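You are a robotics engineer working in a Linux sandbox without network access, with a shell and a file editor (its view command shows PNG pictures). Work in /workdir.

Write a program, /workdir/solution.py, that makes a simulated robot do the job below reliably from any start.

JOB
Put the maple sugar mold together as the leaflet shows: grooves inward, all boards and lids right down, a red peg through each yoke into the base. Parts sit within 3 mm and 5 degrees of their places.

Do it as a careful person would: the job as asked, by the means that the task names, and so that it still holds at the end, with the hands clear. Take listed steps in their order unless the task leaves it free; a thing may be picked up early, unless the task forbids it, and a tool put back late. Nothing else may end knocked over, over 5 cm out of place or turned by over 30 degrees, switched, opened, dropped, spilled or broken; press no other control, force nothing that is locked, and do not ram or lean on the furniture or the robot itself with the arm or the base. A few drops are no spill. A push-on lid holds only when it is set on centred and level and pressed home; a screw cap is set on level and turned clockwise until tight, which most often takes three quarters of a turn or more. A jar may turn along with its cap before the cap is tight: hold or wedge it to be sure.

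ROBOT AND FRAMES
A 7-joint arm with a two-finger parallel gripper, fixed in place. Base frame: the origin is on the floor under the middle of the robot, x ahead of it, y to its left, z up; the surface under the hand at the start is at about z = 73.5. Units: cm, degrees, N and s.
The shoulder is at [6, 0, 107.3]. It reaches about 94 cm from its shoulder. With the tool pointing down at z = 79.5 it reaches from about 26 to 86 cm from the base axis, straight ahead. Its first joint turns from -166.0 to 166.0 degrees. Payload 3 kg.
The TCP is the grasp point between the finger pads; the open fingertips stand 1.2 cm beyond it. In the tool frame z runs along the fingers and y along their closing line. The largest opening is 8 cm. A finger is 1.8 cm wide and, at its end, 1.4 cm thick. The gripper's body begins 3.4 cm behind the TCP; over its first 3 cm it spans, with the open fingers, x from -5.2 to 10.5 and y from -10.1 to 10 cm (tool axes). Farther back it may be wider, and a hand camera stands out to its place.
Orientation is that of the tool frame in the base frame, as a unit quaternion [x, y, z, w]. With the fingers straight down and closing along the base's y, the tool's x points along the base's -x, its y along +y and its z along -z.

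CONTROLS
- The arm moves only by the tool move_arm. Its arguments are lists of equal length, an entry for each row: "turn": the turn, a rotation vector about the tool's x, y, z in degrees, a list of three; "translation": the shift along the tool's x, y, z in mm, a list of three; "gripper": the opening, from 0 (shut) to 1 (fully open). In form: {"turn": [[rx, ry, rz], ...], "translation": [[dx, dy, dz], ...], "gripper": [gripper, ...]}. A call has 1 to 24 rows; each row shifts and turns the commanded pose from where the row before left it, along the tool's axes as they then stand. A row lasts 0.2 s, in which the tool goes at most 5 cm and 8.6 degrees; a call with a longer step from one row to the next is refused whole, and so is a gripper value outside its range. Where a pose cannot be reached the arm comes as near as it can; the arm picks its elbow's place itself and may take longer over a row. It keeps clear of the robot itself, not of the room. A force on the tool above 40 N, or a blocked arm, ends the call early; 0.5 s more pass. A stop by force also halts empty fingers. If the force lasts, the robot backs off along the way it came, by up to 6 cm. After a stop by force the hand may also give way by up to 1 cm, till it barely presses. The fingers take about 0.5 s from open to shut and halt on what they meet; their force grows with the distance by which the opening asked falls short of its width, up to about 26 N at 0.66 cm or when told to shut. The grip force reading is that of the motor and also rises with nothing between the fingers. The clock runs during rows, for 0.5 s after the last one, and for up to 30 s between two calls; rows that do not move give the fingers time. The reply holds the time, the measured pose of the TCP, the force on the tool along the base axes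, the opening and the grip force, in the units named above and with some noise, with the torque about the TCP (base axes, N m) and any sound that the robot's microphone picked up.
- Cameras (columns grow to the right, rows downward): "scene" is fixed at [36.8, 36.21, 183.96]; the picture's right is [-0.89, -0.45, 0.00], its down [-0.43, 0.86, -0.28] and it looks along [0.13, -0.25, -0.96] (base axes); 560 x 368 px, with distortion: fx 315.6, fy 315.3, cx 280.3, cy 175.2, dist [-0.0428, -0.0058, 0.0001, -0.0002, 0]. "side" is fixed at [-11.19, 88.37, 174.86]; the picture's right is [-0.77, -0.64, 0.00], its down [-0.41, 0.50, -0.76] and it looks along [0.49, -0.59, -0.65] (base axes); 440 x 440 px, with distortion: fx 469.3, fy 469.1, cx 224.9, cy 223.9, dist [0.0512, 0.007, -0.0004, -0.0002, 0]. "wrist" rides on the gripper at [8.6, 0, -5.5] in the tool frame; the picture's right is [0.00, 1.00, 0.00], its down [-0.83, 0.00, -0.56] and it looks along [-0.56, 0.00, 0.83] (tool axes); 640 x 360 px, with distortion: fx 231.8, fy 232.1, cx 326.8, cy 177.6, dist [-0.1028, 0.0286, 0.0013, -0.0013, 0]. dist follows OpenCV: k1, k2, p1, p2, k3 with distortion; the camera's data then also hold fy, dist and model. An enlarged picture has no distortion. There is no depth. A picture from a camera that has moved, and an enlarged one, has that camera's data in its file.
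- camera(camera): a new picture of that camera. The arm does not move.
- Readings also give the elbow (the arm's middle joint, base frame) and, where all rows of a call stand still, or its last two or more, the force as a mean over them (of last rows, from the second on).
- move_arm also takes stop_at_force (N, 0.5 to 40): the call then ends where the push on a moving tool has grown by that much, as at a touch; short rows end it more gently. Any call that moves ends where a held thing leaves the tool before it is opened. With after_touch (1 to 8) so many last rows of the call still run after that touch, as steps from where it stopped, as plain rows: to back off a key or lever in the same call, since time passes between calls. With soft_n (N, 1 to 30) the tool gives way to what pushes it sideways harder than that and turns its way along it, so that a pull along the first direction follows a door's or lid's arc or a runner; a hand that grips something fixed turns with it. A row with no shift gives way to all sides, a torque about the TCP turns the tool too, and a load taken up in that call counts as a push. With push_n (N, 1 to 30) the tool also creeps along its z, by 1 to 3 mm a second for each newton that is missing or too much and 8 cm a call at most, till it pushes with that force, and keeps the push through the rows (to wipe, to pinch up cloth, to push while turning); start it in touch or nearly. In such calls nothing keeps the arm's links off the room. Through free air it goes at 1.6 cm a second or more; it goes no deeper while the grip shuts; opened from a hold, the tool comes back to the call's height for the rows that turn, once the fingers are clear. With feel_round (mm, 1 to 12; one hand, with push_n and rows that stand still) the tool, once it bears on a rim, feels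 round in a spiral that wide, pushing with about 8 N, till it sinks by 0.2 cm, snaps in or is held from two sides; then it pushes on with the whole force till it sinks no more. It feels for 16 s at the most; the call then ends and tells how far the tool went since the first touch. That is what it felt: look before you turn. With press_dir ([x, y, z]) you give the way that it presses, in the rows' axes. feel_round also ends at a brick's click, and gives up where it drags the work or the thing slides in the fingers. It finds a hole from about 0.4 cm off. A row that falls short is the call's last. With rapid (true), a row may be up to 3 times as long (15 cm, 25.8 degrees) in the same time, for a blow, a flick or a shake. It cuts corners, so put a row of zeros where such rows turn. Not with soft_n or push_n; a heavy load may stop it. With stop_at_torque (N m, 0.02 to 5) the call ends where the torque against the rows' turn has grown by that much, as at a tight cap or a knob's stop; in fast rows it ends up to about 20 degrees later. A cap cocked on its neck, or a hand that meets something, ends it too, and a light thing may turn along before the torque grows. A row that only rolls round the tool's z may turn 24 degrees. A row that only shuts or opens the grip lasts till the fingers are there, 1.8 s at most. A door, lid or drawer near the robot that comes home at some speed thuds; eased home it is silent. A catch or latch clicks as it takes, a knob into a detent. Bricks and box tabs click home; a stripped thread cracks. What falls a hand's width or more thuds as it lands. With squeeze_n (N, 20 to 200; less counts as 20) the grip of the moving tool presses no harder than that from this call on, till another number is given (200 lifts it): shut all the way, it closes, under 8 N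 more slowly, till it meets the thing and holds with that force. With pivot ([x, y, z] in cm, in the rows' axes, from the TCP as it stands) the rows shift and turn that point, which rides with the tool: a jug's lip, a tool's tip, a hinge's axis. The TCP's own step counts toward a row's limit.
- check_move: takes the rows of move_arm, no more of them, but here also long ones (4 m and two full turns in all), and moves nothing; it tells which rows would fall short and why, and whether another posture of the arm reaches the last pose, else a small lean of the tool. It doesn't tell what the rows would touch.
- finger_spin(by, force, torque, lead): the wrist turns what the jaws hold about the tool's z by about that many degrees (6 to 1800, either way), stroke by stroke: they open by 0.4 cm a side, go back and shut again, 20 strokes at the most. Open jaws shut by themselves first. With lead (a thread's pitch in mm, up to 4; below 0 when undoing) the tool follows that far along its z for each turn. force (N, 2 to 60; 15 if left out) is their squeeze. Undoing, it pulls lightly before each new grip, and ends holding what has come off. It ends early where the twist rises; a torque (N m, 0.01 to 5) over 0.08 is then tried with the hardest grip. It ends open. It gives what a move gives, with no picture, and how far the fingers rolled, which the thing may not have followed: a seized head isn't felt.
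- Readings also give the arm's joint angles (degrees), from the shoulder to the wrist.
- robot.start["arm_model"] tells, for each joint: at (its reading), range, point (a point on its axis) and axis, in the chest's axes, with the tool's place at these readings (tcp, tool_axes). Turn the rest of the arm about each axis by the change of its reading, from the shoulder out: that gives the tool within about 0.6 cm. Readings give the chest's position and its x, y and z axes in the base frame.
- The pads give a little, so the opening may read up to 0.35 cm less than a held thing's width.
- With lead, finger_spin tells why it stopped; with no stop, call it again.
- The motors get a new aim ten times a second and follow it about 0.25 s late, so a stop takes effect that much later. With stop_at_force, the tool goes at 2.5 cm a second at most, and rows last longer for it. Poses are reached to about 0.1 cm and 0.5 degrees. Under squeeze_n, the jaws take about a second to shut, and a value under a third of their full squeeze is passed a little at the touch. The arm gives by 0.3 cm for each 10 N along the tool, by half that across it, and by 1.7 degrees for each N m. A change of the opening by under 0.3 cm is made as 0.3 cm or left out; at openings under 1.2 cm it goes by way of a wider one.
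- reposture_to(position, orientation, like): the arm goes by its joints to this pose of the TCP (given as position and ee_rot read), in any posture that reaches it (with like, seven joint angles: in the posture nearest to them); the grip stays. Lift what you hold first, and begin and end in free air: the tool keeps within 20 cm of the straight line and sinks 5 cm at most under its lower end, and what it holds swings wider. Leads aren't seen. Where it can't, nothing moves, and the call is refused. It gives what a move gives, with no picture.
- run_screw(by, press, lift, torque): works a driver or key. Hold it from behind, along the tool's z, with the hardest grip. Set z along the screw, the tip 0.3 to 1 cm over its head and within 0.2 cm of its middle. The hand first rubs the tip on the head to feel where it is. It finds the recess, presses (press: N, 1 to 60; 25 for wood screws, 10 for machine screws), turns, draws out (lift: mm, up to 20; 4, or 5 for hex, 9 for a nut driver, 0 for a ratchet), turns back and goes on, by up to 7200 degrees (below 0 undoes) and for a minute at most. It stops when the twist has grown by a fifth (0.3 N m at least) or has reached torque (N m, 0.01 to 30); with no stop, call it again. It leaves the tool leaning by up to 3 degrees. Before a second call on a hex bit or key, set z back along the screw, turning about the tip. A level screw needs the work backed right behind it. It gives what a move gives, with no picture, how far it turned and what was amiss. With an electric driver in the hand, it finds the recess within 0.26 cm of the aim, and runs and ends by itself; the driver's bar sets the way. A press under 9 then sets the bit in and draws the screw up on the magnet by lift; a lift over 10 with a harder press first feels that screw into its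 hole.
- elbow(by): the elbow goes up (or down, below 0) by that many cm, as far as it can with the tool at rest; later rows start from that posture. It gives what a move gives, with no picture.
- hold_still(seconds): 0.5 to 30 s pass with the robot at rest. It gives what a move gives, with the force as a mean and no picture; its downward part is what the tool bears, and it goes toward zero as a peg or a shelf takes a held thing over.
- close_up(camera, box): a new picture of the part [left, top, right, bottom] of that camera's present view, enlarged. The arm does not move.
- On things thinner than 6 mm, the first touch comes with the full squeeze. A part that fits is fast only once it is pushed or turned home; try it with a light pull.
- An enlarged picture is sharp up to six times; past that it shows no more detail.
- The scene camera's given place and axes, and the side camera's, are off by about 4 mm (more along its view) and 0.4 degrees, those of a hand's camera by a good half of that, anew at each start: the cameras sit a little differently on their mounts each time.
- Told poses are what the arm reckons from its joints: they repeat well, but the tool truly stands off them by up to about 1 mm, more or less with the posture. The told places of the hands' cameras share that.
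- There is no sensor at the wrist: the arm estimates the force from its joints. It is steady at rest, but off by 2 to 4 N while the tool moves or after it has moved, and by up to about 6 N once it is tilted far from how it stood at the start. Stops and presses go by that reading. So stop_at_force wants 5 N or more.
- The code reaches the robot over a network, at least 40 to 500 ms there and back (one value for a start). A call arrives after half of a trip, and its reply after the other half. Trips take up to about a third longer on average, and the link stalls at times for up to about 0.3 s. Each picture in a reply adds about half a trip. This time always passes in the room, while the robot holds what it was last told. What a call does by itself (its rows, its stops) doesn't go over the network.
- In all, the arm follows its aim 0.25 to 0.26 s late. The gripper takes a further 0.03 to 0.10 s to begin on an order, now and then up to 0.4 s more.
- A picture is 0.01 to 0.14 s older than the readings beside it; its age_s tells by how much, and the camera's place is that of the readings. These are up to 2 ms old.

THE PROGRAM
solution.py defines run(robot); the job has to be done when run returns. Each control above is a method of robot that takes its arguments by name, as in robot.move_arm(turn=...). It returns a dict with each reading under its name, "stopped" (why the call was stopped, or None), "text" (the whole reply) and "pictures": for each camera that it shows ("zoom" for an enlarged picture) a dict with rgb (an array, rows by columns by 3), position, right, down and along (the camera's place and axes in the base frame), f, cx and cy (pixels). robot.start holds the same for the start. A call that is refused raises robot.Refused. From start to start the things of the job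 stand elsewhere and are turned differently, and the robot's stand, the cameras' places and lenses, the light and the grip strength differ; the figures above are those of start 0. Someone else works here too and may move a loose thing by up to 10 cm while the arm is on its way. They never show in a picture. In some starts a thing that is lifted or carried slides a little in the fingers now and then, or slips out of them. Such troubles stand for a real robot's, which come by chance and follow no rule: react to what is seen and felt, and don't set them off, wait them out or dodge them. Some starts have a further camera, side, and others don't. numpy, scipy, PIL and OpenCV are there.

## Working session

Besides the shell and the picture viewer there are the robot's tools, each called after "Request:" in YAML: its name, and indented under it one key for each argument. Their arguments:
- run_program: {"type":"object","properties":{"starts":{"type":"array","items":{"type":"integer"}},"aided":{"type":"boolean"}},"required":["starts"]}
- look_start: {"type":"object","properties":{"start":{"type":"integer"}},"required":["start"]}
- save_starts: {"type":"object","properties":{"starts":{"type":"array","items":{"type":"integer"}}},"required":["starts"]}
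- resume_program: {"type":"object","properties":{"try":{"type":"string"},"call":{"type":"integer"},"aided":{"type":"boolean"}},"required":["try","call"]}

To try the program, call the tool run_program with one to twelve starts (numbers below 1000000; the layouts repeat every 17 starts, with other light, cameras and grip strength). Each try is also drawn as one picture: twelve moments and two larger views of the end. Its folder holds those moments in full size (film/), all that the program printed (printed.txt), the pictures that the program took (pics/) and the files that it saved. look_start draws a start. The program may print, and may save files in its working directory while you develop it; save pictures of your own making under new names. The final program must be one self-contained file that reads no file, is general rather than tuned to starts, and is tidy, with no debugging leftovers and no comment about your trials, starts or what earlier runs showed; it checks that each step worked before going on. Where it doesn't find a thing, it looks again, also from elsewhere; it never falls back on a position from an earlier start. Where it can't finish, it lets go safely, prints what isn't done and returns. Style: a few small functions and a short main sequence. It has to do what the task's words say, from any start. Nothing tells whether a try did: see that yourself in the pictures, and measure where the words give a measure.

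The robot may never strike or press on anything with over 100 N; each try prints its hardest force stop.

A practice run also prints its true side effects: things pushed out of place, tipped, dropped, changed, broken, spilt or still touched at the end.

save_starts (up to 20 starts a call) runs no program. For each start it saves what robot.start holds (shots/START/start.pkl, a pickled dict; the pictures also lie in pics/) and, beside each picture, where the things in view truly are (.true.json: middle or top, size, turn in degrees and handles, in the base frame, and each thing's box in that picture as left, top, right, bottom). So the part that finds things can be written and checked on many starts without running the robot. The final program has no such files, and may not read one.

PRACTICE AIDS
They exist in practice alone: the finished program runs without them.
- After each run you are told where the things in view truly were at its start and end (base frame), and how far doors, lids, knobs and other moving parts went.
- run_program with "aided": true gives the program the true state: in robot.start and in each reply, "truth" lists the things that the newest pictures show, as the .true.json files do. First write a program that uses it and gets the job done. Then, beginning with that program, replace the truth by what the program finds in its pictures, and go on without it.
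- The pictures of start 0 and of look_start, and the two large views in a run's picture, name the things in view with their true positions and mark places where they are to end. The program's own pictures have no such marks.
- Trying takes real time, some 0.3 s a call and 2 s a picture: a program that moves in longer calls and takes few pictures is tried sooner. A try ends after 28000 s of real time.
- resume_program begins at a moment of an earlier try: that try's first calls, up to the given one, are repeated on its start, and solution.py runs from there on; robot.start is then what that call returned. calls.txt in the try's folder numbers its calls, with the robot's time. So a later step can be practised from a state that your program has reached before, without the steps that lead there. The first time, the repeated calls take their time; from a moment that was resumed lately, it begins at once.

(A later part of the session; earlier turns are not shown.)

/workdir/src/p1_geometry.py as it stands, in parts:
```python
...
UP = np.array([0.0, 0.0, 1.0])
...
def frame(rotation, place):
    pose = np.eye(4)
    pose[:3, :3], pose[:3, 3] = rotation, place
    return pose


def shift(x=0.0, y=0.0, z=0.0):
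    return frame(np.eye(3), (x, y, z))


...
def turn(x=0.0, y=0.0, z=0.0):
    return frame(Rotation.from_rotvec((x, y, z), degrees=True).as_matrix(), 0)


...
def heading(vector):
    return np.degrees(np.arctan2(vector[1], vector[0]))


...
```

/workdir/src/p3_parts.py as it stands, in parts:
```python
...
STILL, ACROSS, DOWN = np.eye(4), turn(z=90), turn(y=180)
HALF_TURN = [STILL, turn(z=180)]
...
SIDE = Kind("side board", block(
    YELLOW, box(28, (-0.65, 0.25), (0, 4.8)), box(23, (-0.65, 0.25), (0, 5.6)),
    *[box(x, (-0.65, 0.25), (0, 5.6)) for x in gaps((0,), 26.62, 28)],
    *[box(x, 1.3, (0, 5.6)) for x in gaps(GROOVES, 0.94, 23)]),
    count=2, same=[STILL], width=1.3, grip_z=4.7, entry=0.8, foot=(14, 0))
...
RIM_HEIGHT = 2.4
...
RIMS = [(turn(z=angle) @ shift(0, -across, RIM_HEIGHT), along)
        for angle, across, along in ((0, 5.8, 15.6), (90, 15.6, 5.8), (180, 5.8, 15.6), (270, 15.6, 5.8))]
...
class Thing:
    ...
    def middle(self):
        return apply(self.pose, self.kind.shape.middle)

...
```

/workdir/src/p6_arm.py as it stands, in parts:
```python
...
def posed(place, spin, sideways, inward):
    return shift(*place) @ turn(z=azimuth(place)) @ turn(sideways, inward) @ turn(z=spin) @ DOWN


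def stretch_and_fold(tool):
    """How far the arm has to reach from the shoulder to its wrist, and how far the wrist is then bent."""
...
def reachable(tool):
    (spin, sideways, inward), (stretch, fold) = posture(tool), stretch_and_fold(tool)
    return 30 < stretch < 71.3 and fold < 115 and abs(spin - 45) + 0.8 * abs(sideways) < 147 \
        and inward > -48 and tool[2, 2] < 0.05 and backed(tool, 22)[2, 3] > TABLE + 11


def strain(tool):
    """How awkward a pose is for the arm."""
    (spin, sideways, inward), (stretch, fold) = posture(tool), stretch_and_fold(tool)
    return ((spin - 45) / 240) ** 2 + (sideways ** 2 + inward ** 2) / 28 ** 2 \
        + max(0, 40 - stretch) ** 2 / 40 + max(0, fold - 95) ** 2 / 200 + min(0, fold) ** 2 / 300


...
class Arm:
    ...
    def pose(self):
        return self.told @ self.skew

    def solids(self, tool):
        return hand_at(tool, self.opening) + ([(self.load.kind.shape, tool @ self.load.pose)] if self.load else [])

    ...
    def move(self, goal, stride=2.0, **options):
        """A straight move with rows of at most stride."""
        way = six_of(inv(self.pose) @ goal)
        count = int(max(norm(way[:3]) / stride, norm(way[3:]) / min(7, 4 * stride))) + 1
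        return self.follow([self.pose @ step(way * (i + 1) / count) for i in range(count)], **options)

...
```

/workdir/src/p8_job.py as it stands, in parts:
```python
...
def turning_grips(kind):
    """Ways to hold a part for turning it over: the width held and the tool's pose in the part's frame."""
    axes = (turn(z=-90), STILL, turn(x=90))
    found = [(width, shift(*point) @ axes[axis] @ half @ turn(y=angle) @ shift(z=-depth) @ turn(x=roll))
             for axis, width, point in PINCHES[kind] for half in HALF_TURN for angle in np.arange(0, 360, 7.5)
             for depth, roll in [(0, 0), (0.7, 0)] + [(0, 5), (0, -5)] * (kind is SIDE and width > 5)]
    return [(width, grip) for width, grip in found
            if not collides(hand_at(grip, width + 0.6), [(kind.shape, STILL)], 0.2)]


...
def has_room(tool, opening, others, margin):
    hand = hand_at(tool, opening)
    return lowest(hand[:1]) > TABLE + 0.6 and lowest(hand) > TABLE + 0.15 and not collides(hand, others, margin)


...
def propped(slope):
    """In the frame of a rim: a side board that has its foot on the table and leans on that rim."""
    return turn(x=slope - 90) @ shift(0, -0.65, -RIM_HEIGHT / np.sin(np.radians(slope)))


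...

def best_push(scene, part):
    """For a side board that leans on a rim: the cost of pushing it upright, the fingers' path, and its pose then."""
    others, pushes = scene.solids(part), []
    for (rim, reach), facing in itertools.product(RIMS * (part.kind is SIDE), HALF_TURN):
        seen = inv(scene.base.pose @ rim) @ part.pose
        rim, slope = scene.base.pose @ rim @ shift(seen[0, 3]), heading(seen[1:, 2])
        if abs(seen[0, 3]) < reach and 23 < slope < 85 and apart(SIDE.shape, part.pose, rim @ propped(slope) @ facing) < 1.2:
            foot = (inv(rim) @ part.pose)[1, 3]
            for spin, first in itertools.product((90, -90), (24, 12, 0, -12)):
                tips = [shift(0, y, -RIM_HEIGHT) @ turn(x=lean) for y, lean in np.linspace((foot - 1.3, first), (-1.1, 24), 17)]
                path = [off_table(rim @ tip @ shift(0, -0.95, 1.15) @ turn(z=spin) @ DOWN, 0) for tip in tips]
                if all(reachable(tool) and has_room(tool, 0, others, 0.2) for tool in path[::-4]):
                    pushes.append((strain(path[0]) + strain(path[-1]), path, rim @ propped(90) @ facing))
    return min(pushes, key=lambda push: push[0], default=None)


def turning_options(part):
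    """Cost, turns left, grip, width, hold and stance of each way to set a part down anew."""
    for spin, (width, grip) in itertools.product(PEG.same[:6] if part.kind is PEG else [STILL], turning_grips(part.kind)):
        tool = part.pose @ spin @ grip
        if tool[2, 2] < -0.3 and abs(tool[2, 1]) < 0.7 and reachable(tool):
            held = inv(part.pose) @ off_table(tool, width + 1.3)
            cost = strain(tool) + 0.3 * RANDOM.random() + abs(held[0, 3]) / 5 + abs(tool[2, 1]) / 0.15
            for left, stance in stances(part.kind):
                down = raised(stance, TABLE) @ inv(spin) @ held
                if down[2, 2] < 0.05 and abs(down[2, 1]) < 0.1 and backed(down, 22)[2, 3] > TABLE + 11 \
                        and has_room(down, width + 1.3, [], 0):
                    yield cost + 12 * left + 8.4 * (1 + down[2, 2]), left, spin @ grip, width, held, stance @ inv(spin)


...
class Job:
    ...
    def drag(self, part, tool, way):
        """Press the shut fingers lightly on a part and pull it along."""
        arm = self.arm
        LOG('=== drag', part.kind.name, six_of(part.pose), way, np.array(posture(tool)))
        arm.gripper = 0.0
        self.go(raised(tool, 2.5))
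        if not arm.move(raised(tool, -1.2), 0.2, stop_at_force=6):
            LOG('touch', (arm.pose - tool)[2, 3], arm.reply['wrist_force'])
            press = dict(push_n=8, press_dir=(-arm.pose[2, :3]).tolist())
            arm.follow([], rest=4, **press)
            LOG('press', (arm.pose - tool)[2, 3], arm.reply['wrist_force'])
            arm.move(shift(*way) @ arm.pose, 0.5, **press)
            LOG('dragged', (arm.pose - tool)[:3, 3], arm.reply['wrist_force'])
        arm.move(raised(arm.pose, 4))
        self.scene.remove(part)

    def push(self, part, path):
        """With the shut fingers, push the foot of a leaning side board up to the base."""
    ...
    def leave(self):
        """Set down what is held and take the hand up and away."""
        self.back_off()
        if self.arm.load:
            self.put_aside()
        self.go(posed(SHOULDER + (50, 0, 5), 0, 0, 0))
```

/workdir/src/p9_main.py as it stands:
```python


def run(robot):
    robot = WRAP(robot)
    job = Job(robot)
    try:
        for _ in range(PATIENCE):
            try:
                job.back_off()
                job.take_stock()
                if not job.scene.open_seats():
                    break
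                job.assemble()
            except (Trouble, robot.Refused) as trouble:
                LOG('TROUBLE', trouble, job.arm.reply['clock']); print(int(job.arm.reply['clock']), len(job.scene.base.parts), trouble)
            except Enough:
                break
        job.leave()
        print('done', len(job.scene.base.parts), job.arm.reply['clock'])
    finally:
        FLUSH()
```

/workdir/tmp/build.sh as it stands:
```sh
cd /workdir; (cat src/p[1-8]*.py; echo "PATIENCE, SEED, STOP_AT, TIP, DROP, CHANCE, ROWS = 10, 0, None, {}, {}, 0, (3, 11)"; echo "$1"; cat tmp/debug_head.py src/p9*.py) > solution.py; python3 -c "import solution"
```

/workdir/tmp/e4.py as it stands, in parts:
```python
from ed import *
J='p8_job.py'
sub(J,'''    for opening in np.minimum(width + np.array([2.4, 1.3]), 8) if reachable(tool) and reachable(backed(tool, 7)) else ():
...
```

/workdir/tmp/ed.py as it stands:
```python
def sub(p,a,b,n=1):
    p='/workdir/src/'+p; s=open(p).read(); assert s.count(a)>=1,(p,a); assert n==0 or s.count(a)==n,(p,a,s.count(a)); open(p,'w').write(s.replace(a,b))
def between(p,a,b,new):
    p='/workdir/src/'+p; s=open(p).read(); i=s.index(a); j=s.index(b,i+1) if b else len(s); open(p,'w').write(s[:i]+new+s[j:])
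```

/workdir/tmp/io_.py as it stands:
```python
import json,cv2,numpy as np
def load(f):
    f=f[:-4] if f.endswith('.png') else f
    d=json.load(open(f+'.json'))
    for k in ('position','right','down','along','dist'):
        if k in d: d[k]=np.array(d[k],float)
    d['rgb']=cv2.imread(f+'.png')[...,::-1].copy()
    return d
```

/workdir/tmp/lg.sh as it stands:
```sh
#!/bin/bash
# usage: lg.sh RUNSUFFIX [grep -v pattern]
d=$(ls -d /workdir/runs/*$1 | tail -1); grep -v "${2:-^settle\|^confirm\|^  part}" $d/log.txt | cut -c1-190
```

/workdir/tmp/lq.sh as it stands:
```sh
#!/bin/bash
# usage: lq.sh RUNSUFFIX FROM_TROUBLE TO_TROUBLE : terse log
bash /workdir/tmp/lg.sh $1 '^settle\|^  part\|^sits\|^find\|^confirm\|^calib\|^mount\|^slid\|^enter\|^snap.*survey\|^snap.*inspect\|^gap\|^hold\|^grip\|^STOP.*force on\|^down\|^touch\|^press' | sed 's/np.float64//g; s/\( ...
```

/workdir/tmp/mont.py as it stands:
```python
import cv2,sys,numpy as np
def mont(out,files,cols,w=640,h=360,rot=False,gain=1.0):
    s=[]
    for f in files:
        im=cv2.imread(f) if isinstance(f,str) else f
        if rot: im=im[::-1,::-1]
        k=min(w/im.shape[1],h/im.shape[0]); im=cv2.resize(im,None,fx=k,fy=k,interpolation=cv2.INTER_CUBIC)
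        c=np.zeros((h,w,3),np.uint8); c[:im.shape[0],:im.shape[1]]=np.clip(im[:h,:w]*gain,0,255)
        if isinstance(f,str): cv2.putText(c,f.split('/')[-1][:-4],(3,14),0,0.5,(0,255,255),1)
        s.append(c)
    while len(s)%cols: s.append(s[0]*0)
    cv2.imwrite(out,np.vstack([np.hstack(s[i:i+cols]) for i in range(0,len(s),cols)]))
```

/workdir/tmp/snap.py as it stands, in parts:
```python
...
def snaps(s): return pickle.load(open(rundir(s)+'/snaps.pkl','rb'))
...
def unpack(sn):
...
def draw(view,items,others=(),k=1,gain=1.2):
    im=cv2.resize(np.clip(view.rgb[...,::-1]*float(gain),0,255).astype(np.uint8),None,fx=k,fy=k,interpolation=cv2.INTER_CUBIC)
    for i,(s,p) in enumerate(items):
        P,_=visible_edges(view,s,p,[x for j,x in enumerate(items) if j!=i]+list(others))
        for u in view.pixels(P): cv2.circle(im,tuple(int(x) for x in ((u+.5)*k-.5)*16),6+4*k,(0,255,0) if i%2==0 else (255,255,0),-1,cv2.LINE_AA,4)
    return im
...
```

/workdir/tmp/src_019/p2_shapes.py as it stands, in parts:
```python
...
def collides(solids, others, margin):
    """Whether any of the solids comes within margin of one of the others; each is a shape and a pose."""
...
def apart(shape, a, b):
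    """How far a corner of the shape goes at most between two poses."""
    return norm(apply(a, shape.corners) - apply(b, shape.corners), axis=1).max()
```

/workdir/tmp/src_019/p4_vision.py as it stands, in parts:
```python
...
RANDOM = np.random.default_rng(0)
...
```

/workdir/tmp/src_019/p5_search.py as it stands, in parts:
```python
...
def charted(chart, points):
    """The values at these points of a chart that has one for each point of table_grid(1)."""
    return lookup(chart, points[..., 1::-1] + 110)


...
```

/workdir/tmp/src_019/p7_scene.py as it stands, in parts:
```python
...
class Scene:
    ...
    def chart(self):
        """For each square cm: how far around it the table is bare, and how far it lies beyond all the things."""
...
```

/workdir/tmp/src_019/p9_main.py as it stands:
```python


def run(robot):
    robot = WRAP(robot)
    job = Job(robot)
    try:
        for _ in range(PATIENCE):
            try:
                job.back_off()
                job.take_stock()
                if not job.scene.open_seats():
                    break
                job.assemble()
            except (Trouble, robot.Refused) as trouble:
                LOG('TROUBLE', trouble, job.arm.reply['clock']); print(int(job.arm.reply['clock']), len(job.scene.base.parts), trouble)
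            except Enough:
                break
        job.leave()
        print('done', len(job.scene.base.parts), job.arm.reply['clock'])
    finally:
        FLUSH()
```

```bash
cd /workdir/tmp; cat > e5.py <<'EOF'
from ed import *
J='p8_job.py'
between(J,'def best_push','def turning_options','''def best_push(scene, part):
    """For a side board that leans on a rim: the cost of pushing it upright, the fingers' path, and its pose then.

    The fingertips first sink, which keeps the board's foot on the table; then the hand leans back to clear its top.
    """
    others, pushes = scene.solids(part), []
    for (rim, reach), facing in itertools.product(RIMS * (part.kind is SIDE), HALF_TURN):
        seen = inv(scene.base.pose @ rim) @ part.pose
        rim, slope = scene.base.pose @ rim @ shift(seen[0, 3]), heading(seen[1:, 2])
        if abs(seen[0, 3]) < reach and 23 < slope < 58 and apart(SIDE.shape, part.pose, rim @ propped(slope) @ facing) < 1.2:
            for spin, first in itertools.product((90, -90), (0, -10)):
                start, low, end = (seen[1, 3] - 1.2, 0.75, first), (-2.4, 0.2, 0), (-1.1, 1.0, 24)
                path = [rim @ shift(0, y, z - RIM_HEIGHT) @ turn(x=lean) @ shift(0, -0.95, 1.15) @ turn(z=spin) @ DOWN
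                        for y, z, lean in (*np.linspace(start, low, 12, endpoint=False), *np.linspace(low, end, 9))]
                if all(reachable(tool) and has_room(tool, 0, others, 0.2) for tool in path[::4]):
                    pushes.append((strain(path[0]) + strain(path[-1]), path, rim @ propped(90) @ facing))
    return min(pushes, key=lambda push: push[0], default=None)


''')
sub(J,'[(0, 0), (0.7, 0)]','[(0, 0), (0.7, 0), (1.1, 0)]')
sub(J,'found = [(width, shift(*point)','found = [(depth, width, shift(*point)')
sub(J,'''the width held and the tool's pose in the part's frame."""''','''a cost, the width held and the tool's pose in the part's frame."""''')
sub(J,'''    return [(width, grip) for width, grip in found
''','''    return [(cost, width, grip) for cost, width, grip in found
''')
sub(J,'for spin, (width, grip) in itertools','for spin, (cost, width, grip) in itertools')
sub(J,'cost = strain(tool) + 0.3 * RANDOM.random()','cost += strain(tool) + 0.3 * RANDOM.random()')
sub(J,'arm.move(shift(*way) @ arm.pose, 0.5, **press)','arm.move(shift(*way) @ arm.pose, 0.5, stop_at_force=18, **press)')
sub('p9_main.py','''        job.leave()
''','''        try:
            job.leave()
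        except (Trouble, robot.Refused) as trouble:
            print('leave', trouble)
''')
EOF
python3 e5.py; python3 t31.py; cd ..;  bash tmp/build.sh "DROP={'side board':(1,)}; STOP_AT='cross board'; PATIENCE=6"
```

```text
0 [24, 2, 16, 0] [0, 2, 16, 0] [24, 0, 0, 0] 119 2
1 [5, 0, 6, 0] [0, 0, 6, 0] [5, 0, 0, 0] 22 1
2 [26, 2, 13, 0] [0, 2, 13, 0] [26, 0, 0, 0] -159 3
3 [10, 0, 4, 0] [0, 0, 4, 0] [16, 0, 0, 0] 126 3
4 [8, 0, 24, 0] [0, 0, 26, 0] [8, 0, 0, 0] 32 3
5 [8, 0, 14, 0] [0, 0, 18, 0] [8, 0, 0, 0] -124 2
6 [13, 0, 14, 0] [0, 0, 22, 0] [13, 0, 0, 0] 16 2
7 [2, 0, 0, 0] [0, 0, 0, 0] [2, 0, 0, 0] -91 0
8 [10, 0, 11, 0] [0, 0, 11, 0] [10, 0, 0, 0] 90 1
9 [12, 0, 14, 0] [0, 0, 14, 2] [12, 0, 0, 2] -81 2
10 [14, 0, 8, 0] [0, 0, 8, 0] [26, 0, 0, 0] -155 2
11 [20, 0, 0, 3] [0, 0, 0, 2] [20, 0, 0, 2] -144 2
12 [2, 0, 3, 0] [0, 0, 6, 2] [2, 0, 0, 0] -94 1
13 [6, 0, 14, 0] [0, 0, 14, 0] [6, 0, 0, 0] 24 2
14 [11, 0, 12, 0] [0, 0, 12, 2] [11, 0, 0, 2] -84 2
15 [14, 0, 20, 0] [0, 0, 26, 0] [14, 0, 0, 0] 8 3
16 [15, 0, 14, 0] [0, 0, 26, 0] [15, 2, 0, 0] 25 3
```

```bash
cd /workdir;  bash tmp/build.sh "DROP={'side board':(1,4)}; STOP_AT='cross board'; PATIENCE=7"
```

```text
(no output)
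```

Request:
run_program:
  starts: [6,10,12]

```text
start 6: the program ran to its end; ended at 611 s after 274 calls; force stops 0; side effects: none; picture: runs/024_start6/film.png
truly, at the start (base frame, cm): sugar mold base middle [62.1, 11.0, 74.7], turned 16.0 degrees; grooved side board middle [74.9, 43.9, 76.9], turned -95.0 degrees; grooved side board middle [69.5, 44.4, 76.9], turned 85.0 degrees; cross board middle [51.0, 42.1, 76.5], turned -94.0 degrees; cross board middle [50.7, 38.0, 76.5], turned -94.0 degrees; cross board middle [50.4, 33.8, 76.5], turned -94.0 degrees; cross board middle [50.2, 29.6, 76.5], turned -94.0 degrees; cross board middle [49.9, 25.4, 76.5], turned -94.0 degrees; dark yoke middle [49.2, -11.2, 75.1], turned 102.0 degrees; red peg middle [62.5, -33.2, 78.4], turned -72.0 degrees; dark yoke middle [53.2, -19.7, 75.1], turned -95.0 degrees; red peg middle [67.2, -31.6, 78.4], turned -72.0 degrees; press lid middle [63.1, -10.7, 75.3], turned -69.0 degrees; press lid middle [67.1, -22.6, 75.3], turned -97.0 degrees; press lid middle [81.9, -10.7, 75.3], turned -68.0 degrees; press lid middle [79.7, -20.9, 75.3], turned -114.0 degrees
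truly, at the end (base frame, cm): sugar mold base middle [61.9, 11.6, 74.7], turned 15.0 degrees; grooved side board middle [80.0, 44.5, 74.1], turned -93.0 degrees; grooved side board middle [61.0, 14.6, 77.9], turned 15.0 degrees; cross board middle [51.0, 42.1, 76.5], turned -94.0 degrees; cross board middle [50.7, 38.0, 76.5], turned -94.0 degrees; cross board middle [50.4, 33.8, 76.5], turned -94.0 degrees; cross board middle [50.2, 29.6, 76.5], turned -94.0 degrees; cross board middle [49.9, 25.4, 76.5], turned -94.0 degrees; dark yoke middle [49.2, -11.2, 75.1], turned 102.0 degrees; red peg middle [62.5, -33.2, 78.4], turned -72.0 degrees; dark yoke middle [53.2, -19.7, 75.1], turned -95.0 degrees; red peg middle [67.2, -31.6, 78.4], turned -72.0 degrees; press lid middle [63.1, -10.7, 75.3], turned -69.0 degrees; press lid middle [67.1, -22.6, 75.3], turned -97.0 degrees; press lid middle [81.9, -10.7, 75.3], turned -68.0 degrees; press lid middle [79.7, -20.9, 75.3], turned -114.0 degrees
89 0 the side board fell out of the fingers
251 1 the side board fell out of the fingers
317 1 no side board can be got at
395 1 no side board can be got at
446 1 no side board can be got at
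515 1 no side board can be got at
593 1 no side board can be got at
done 1 611.2

start 10: the program ran to its end; ended at 724 s after 297 calls; force stops 0; side effects: none; picture: runs/024_start10/film.png
truly, at the start (base frame, cm): sugar mold base middle [61.3, 13.2, 74.7], turned -155.0 degrees; grooved side board middle [72.3, 42.5, 76.9], turned -91.0 degrees; grooved side board middle [66.9, 42.6, 76.9], turned 89.0 degrees; cross board middle [57.8, 52.9, 76.5], turned -109.0 degrees; cross board middle [56.5, 48.9, 76.5], turned -109.0 degrees; cross board middle [55.1, 44.9, 76.5], turned -109.0 degrees; cross board middle [53.8, 40.9, 76.5], turned -109.0 degrees; cross board middle [52.5, 36.9, 76.5], turned -109.0 degrees; dark yoke middle [50.2, -4.8, 75.1], turned -82.0 degrees; red peg middle [65.5, -22.6, 78.4], turned -122.0 degrees; dark yoke middle [51.8, -16.9, 75.1], turned -122.0 degrees; red peg middle [69.8, -25.2, 78.4], turned -122.0 degrees; press lid middle [67.7, -6.7, 75.3], turned -76.0 degrees; press lid middle [63.3, -14.7, 75.3], turned -88.0 degrees; press lid middle [84.7, -5.9, 75.3], turned -90.0 degrees; press lid middle [80.2, -14.5, 75.3], turned -70.0 degrees
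truly, at the end (base frame, cm): sugar mold base middle [61.4, 13.1, 74.7], turned -155.0 degrees; grooved side board middle [59.3, 2.4, 74.1], turned -155.0 degrees; grooved side board middle [60.0, 15.9, 77.9], turned 25.0 degrees; cross board middle [57.8, 52.9, 76.5], turned -109.0 degrees; cross board middle [56.5, 48.9, 76.5], turned -109.0 degrees; cross board middle [55.1, 44.9, 76.5], turned -109.0 degrees; cross board middle [53.8, 40.9, 76.5], turned -109.0 degrees; cross board middle [52.5, 36.9, 76.5], turned -109.0 degrees; dark yoke middle [50.2, -4.8, 75.1], turned -82.0 degrees; red peg middle [65.5, -22.6, 78.4], turned -122.0 degrees; dark yoke middle [51.8, -16.9, 75.1], turned -122.0 degrees; red peg middle [69.8, -25.2, 78.4], turned -122.0 degrees; press lid middle [67.7, -6.7, 75.3], turned -76.0 degrees; press lid middle [63.3, -14.7, 75.3], turned -88.0 degrees; press lid middle [84.7, -5.9, 75.3], turned -90.0 degrees; press lid middle [80.2, -14.5, 75.3], turned -70.0 degrees
90 0 the side board fell out of the fingers
248 1 the side board had to be pulled clear
343 1 the side board fell out of the fingers
438 1 the side board had to be pulled clear
529 1 the side board had to be pulled clear
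619 1 the side board had to be pulled clear
719 1 the side board had to be pulled clear
done 1 724.4

start 12: the program ran to its end; ended at 268 s after 133 calls; force stops 0; side effects: none; picture: runs/024_start12/film.png
truly, at the start (base frame, cm): sugar mold base middle [57.4, 7.6, 74.7], turned -94.0 degrees; grooved side board middle [70.4, 42.3, 76.9], turned -96.0 degrees; grooved side board middle [65.0, 42.9, 76.9], turned 84.0 degrees; cross board middle [49.4, 48.8, 76.5], turned -66.0 degrees; cross board middle [51.1, 45.0, 76.5], turned -66.0 degrees; cross board middle [52.8, 41.2, 76.5], turned -66.0 degrees; cross board middle [54.5, 37.3, 76.5], turned -66.0 degrees; cross board middle [56.2, 33.5, 76.5], turned -66.0 degrees; dark yoke middle [44.8, -2.1, 75.1], turned -146.0 degrees; red peg middle [47.1, -33.4, 78.4], turned -123.0 degrees; dark yoke middle [48.1, -25.5, 75.1], turned -59.0 degrees; red peg middle [51.3, -36.1, 78.4], turned -123.0 degrees; press lid middle [53.2, -14.4, 75.3], turned -67.0 degrees; press lid middle [60.1, -23.6, 75.3], turned 173.0 degrees; press lid middle [70.4, -9.3, 75.3], turned -91.0 degrees; press lid middle [71.1, -20.4, 75.3], turned -113.0 degrees
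truly, at the end (base frame, cm): sugar mold base middle [57.3, 7.5, 74.7], turned -94.0 degrees; grooved side board middle [60.5, 7.3, 77.9], turned -94.0 degrees; grooved side board middle [54.1, 7.8, 77.9], turned 86.0 degrees; cross board middle [49.4, 48.9, 76.5], turned -66.0 degrees; cross board middle [51.1, 45.0, 76.5], turned -66.0 degrees; cross board middle [52.8, 41.2, 76.5], turned -66.0 degrees; cross board middle [54.5, 37.3, 76.5], turned -66.0 degrees; cross board middle [44.9, 37.1, 75.9], turned 0.0 degrees; dark yoke middle [44.8, -2.1, 75.1], turned -146.0 degrees; red peg middle [47.1, -33.4, 78.4], turned -123.0 degrees; dark yoke middle [48.1, -25.5, 75.1], turned -59.0 degrees; red peg middle [51.3, -36.1, 78.4], turned -123.0 degrees; press lid middle [53.2, -14.4, 75.3], turned -67.0 degrees; press lid middle [60.1, -23.6, 75.3], turned 173.0 degrees; press lid middle [70.4, -9.3, 75.3], turned -91.0 degrees; press lid middle [71.1, -20.4, 75.3], turned -113.0 degrees
96 0 the side board fell out of the fingers
done 2 267.6
```

```bash
cd /workdir/tmp; bash lq.sh 024_start6 1 3; echo;  bash lq.sh 024_start10 1 5; bash lq.sh 024_start12 1 5
```

```text
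TROUBLE the side fell out of the fingers 89.4
seek side 0.8 [61.3 40.0 74.2] 0.8 [ 64.1 39.4 74.1 60.6 -80.7 -81.3]
snap 3 seek #1 #2 #3
pick side [ 64.1 39.4 74.1 60.8 -81.0 -81.0] grip [ 2.6 -0.1 2.8 0 132.7 121.6] 0.0 5.6 8.0 [39.1 3.8 3.1] 137.2
set down [ 64.7 1.1 74.9 12.9 -93.0 -138 ] [13.2 26.2 6.4]
push [ 64.9 0.7 74.2 12.0 -86.8 -141.6] [-72.9 0.0 -0.0] [-77.3 23.4 5.2]
pushed [0 0.0 0.0 0.1 -0.2 0.3] [1.6, -2.0, 0.3]
pick side [ 63.8 4.9 73.7 0.0 0.0 -164.2] grip [ 0 0 4.7 0 0 180 ] 0.0 1.3 3.7 [10.9 0.0 -0.0] 198.1
insert 0 212.3
pick side [74.7 44 74.3 -0.1 0.0 84.5] grip [ 0 0 4.7 0 -8 0 ] -3.0 1.3 3.7 [52.0 4.3 -7.2] 234.2
insert 1 248.2
INJECTED 4 [73.2, 41.0, 90.9]
TROUBLE the side fell out of the fingers 251.9
seek side 0.7 [80 44.5 74.0] 0.8 [77.2 44.7 74.1 70.8 67.0 67.0]
snap 6 seek #13 #14 #15
TROUBLE no side can be got at 317.4
seek side 0.7 [79.9 44.5 74.1] 0.8 [77.2 44.7 74.1 70.8 67.0 67.0]
snap 9 seek #17 #18 #19

TROUBLE the side fell out of the fingers 90.7
seek side 0.8 [71.6 30.0 76.5] 0.8 [69.5 31.7 76.2 81.2 38.3 38.6]
snap 3 seek #1 #2 #3
pick side [69.5 31.7 76.2 81.2 38.3 38.6] grip [ -7.6 0.9 2.8 -89.8 5.8 -5.8] 0.0 5.6 8.0 [27.7 -6.0 6.2] 139.0
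set down [53.4 20.6 74.5 61.9 13.7 22.3] [ 2.4 -27.4 5.8]
push [53.1 21.2 74.2 61.9 13.7 22.3] [88.3 0 0.0] [ 93.5 -24.0 -1.4]
pushed [0 0.0 0.0 -0.2 0.2 0.0] [-1.4, 0.6, -1.6]
pick side [ 66.8 42.4 74.3 0 -0.1 -91.9] grip [ 0 0 4.7 0 0 180 ] 0.0 1.3 3.7 [53.1 -0.1 0.0] 197.2
insert 1 208.8
drag side [54.9 17.2 73.6 0 0.0 24.9] [0.5 5.9 0 ] [ 0 0 -0.]
dragged [ 0.6 5.9 -0.2] [-1.9, -5.1, 9.3]
TROUBLE the side had to be pulled clear 248.5
seek side 0.8 [55.7 22.9 76.4] 0.9 [55.7 22.9 73.5 0.0 0 25.1]
snap 6 seek #12 #13 #14
pick side [55.7 22.9 73.5 0 0 25.1] grip [ 0 0 4.7 0 0 0 ] 0.0 1.3 3.7 [ 0.4 0 0 ] 317.3
insert 0 339.1
INJECTED 9 [58.0, 9.5, 91.6]
TROUBLE the side fell out of the fingers 343.8
seek side 0.8 [59.2 8.4 76.5] 0.8 [58.2 11.1 76.5 88.2 18.1 18.3]
snap 9 seek #17 #18 #19
drag side [58.2 11.1 76.5 88.6 18.2 18.2] [ 1.1 -2.7 0 ] [ 0 0 -0.]
dragged [ 1.2 -2.5 -0.1 ] [-0.6, 3.6, 6.9]
TROUBLE the side had to be pulled clear 438.4
seek side 0.8 [61.7 4.2 75.6] 0.8 [ 60.7 6.4 76.7 115.8 25.6 15.5]
snap 12 seek #21 #22 #23
drag side [ 60.7 6.4 76.7 115.8 25.6 15.5] [2.7 1.2 0 ] [ 0 0 -0.]
dragged [2.6 1.1 0.4] [-2.4, -3.8, 9.0]
TROUBLE the side had to be pulled clear 529.9
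seek side 0.8 [64.5 5.1 75.5] 0.8 [ 63.4 7.4 76.5 113.7 25.2 15.7]
snap 15 seek #25 #26 #27
drag side [ 63.4 7.4 76.5 113.7 25.2 15.7] [-2.7 -1.2 0 ] [30 0 -0.]
dragged [-2.8 -1.2 -1.4 ] [2.1, -0.9, 1.8]
TROUBLE the side fell out of the fingers 96.2
seek side 0.5 [60.1 32.5 77.6] 0.8 [ 61.8 32.4 75.2 20.4 -29.0 -84.8]
snap 3 seek #1 #2 #3
pick side [ 61.8 32.4 75.2 20.4 -29.0 -84.8] grip [ 2.6 0 4.7 0 0 180 ] -3.0 1.3 3.7 [ 63.0 -18.4 -22.7] 146.7
insert 0 168.6
pick side [70.2 42.2 74.2 0 0.0 83.6] grip [ 0 0 4.7 0 0 0 ] 0.0 1.3 3.7 [50.3 0 0.0] 192.9
insert 1 206.7
pick cross [ 56.0 33.3 74.2 0.2 -0.4 -156.3] grip [ 0 0 3.7 0 0 180 ] 0.0 0.8 2.1 [-10.0 -0.3 -0.0] 233.4
set down [ 45 37 73.5 0 0 -90 ] [46.4 0.0 -0.0]
```

```bash
cd /workdir/tmp; cat > t35.py <<'EOF'
from snap import *
S=snaps('024_start6')
sc,V=unpack(S[7]); sc.chart(); print(S[7]['what'],[(t.kind.name,t.middle.round()) for t in sc.things])
ims=[draw(v,sc.solids()) for v in V[:2]]
part=[t for t in sc.things if t.kind is SIDE][0]; shape=SIDE.shape; others=sc.solids(part)
top=part.middle+0.65*UP
for lean in (15,30,38,45):
    print(lean,[(int(reachable(t)),int(has_room(t,0,[],.3)),int(has_room(t,0,others,.3))) for spin in range(0,180,30) for t in [posed(top+1.3*UP,spin,0,-lean)]], stretch_and_fold(posed(top+1.3*UP,0,0,-lean)))
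for d in (3,6,10,15):
    print(d,[(int(collides([(shape, shift(*turn(z=a)[:3,0]*e + 0.2 * UP) @ part.pose) for e in range(1,d+1)], others, -0.1)), int(charted(sc.beyond,part.middle+turn(z=a)[:3,0]*d))) for a in heading(part.pose[:,0])+np.arange(0,360,30)])
print(heading(part.pose[:,0]))
mont('a.png',[draw(v,sc.solids()) for v in V],2)
EOF
python3 t35.py
```

```text
survey [('base', array([62., 12., 75.])), ('side board rack', array([72., 44., 75.])), ('cross board rack', array([50., 34., 75.])), ('peg block', array([ 65., -32.,  76.])), ('leaflet', array([90., 19., 87.])), ('yoke', array([ 49., -11.,  75.])), ('yoke', array([ 53., -20.,  75.])), ('lid', array([ 63., -11.,  75.])), ('lid', array([ 82., -11.,  75.])), ('lid', array([ 67., -22.,  75.])), ('lid', array([ 80., -21.,  75.]))]Traceback (most recent call last):
  File "/workdir/tmp/t35.py", line 5, in <module>
    part=[t for t in sc.things if t.kind is SIDE][0]; shape=SIDE.shape; others=sc.solids(part)
         ~~~~~~~~~~~~~~~~~~~~~~~~~~~~~~~~~~~~~~~~^^^
IndexError: list index out of range
```

```bash
cd /workdir/tmp; sed -i 's/^part=\[t for.*\[0\];/part=Thing(SIDE,levelled(SIDE,step(np.array([77.2,44.7,74.1,70.8,67.0,67.0])))); sc.things.append(part);/; s/; print(S\[7\].*$//' t35.py; python3 t35.py
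```

```text
15 [(0, 1, 0), (0, 1, 0), (0, 1, 1), (0, 1, 0), (0, 1, 0), (0, 1, 1)] (np.float64(73.75601493120035), np.float64(52.46683406315549))
30 [(1, 1, 0), (1, 1, 0), (1, 0, 0), (1, 0, 0), (1, 0, 0), (1, 1, 0)] (np.float64(70.64618866413988), np.float64(23.374147317423095))
38 [(1, 0, 0), (1, 0, 0), (1, 0, 0), (1, 0, 0), (1, 0, 0), (1, 0, 0)] (np.float64(69.71499961846708), np.float64(9.89153182964008))
45 [(1, 0, 0), (1, 0, 0), (1, 0, 0), (1, 0, 0), (1, 0, 0), (1, 0, 0)] (np.float64(69.36062336300049), np.float64(-0.33838322368493223))
3 [(0, 0), (1, 0), (1, 0), (1, 0), (1, 0), (1, 0), (0, 0), (1, 0), (1, 0), (1, 0), (1, 0), (1, 0)]
6 [(0, 2), (1, 0), (1, 0), (1, 0), (1, 0), (1, 0), (0, 0), (1, 0), (1, 0), (1, 0), (1, 1), (1, 2)]
10 [(0, 6), (1, 3), (1, 0), (1, 0), (1, 0), (1, 0), (0, 0), (1, 0), (1, 0), (1, 1), (1, 4), (1, 6)]
15 [(0, 10), (1, 7), (1, 2), (1, 0), (1, 0), (1, 0), (1, 0), (1, 0), (1, 0), (1, 3), (1, 8), (1, 11)]
86.8911735054459
```

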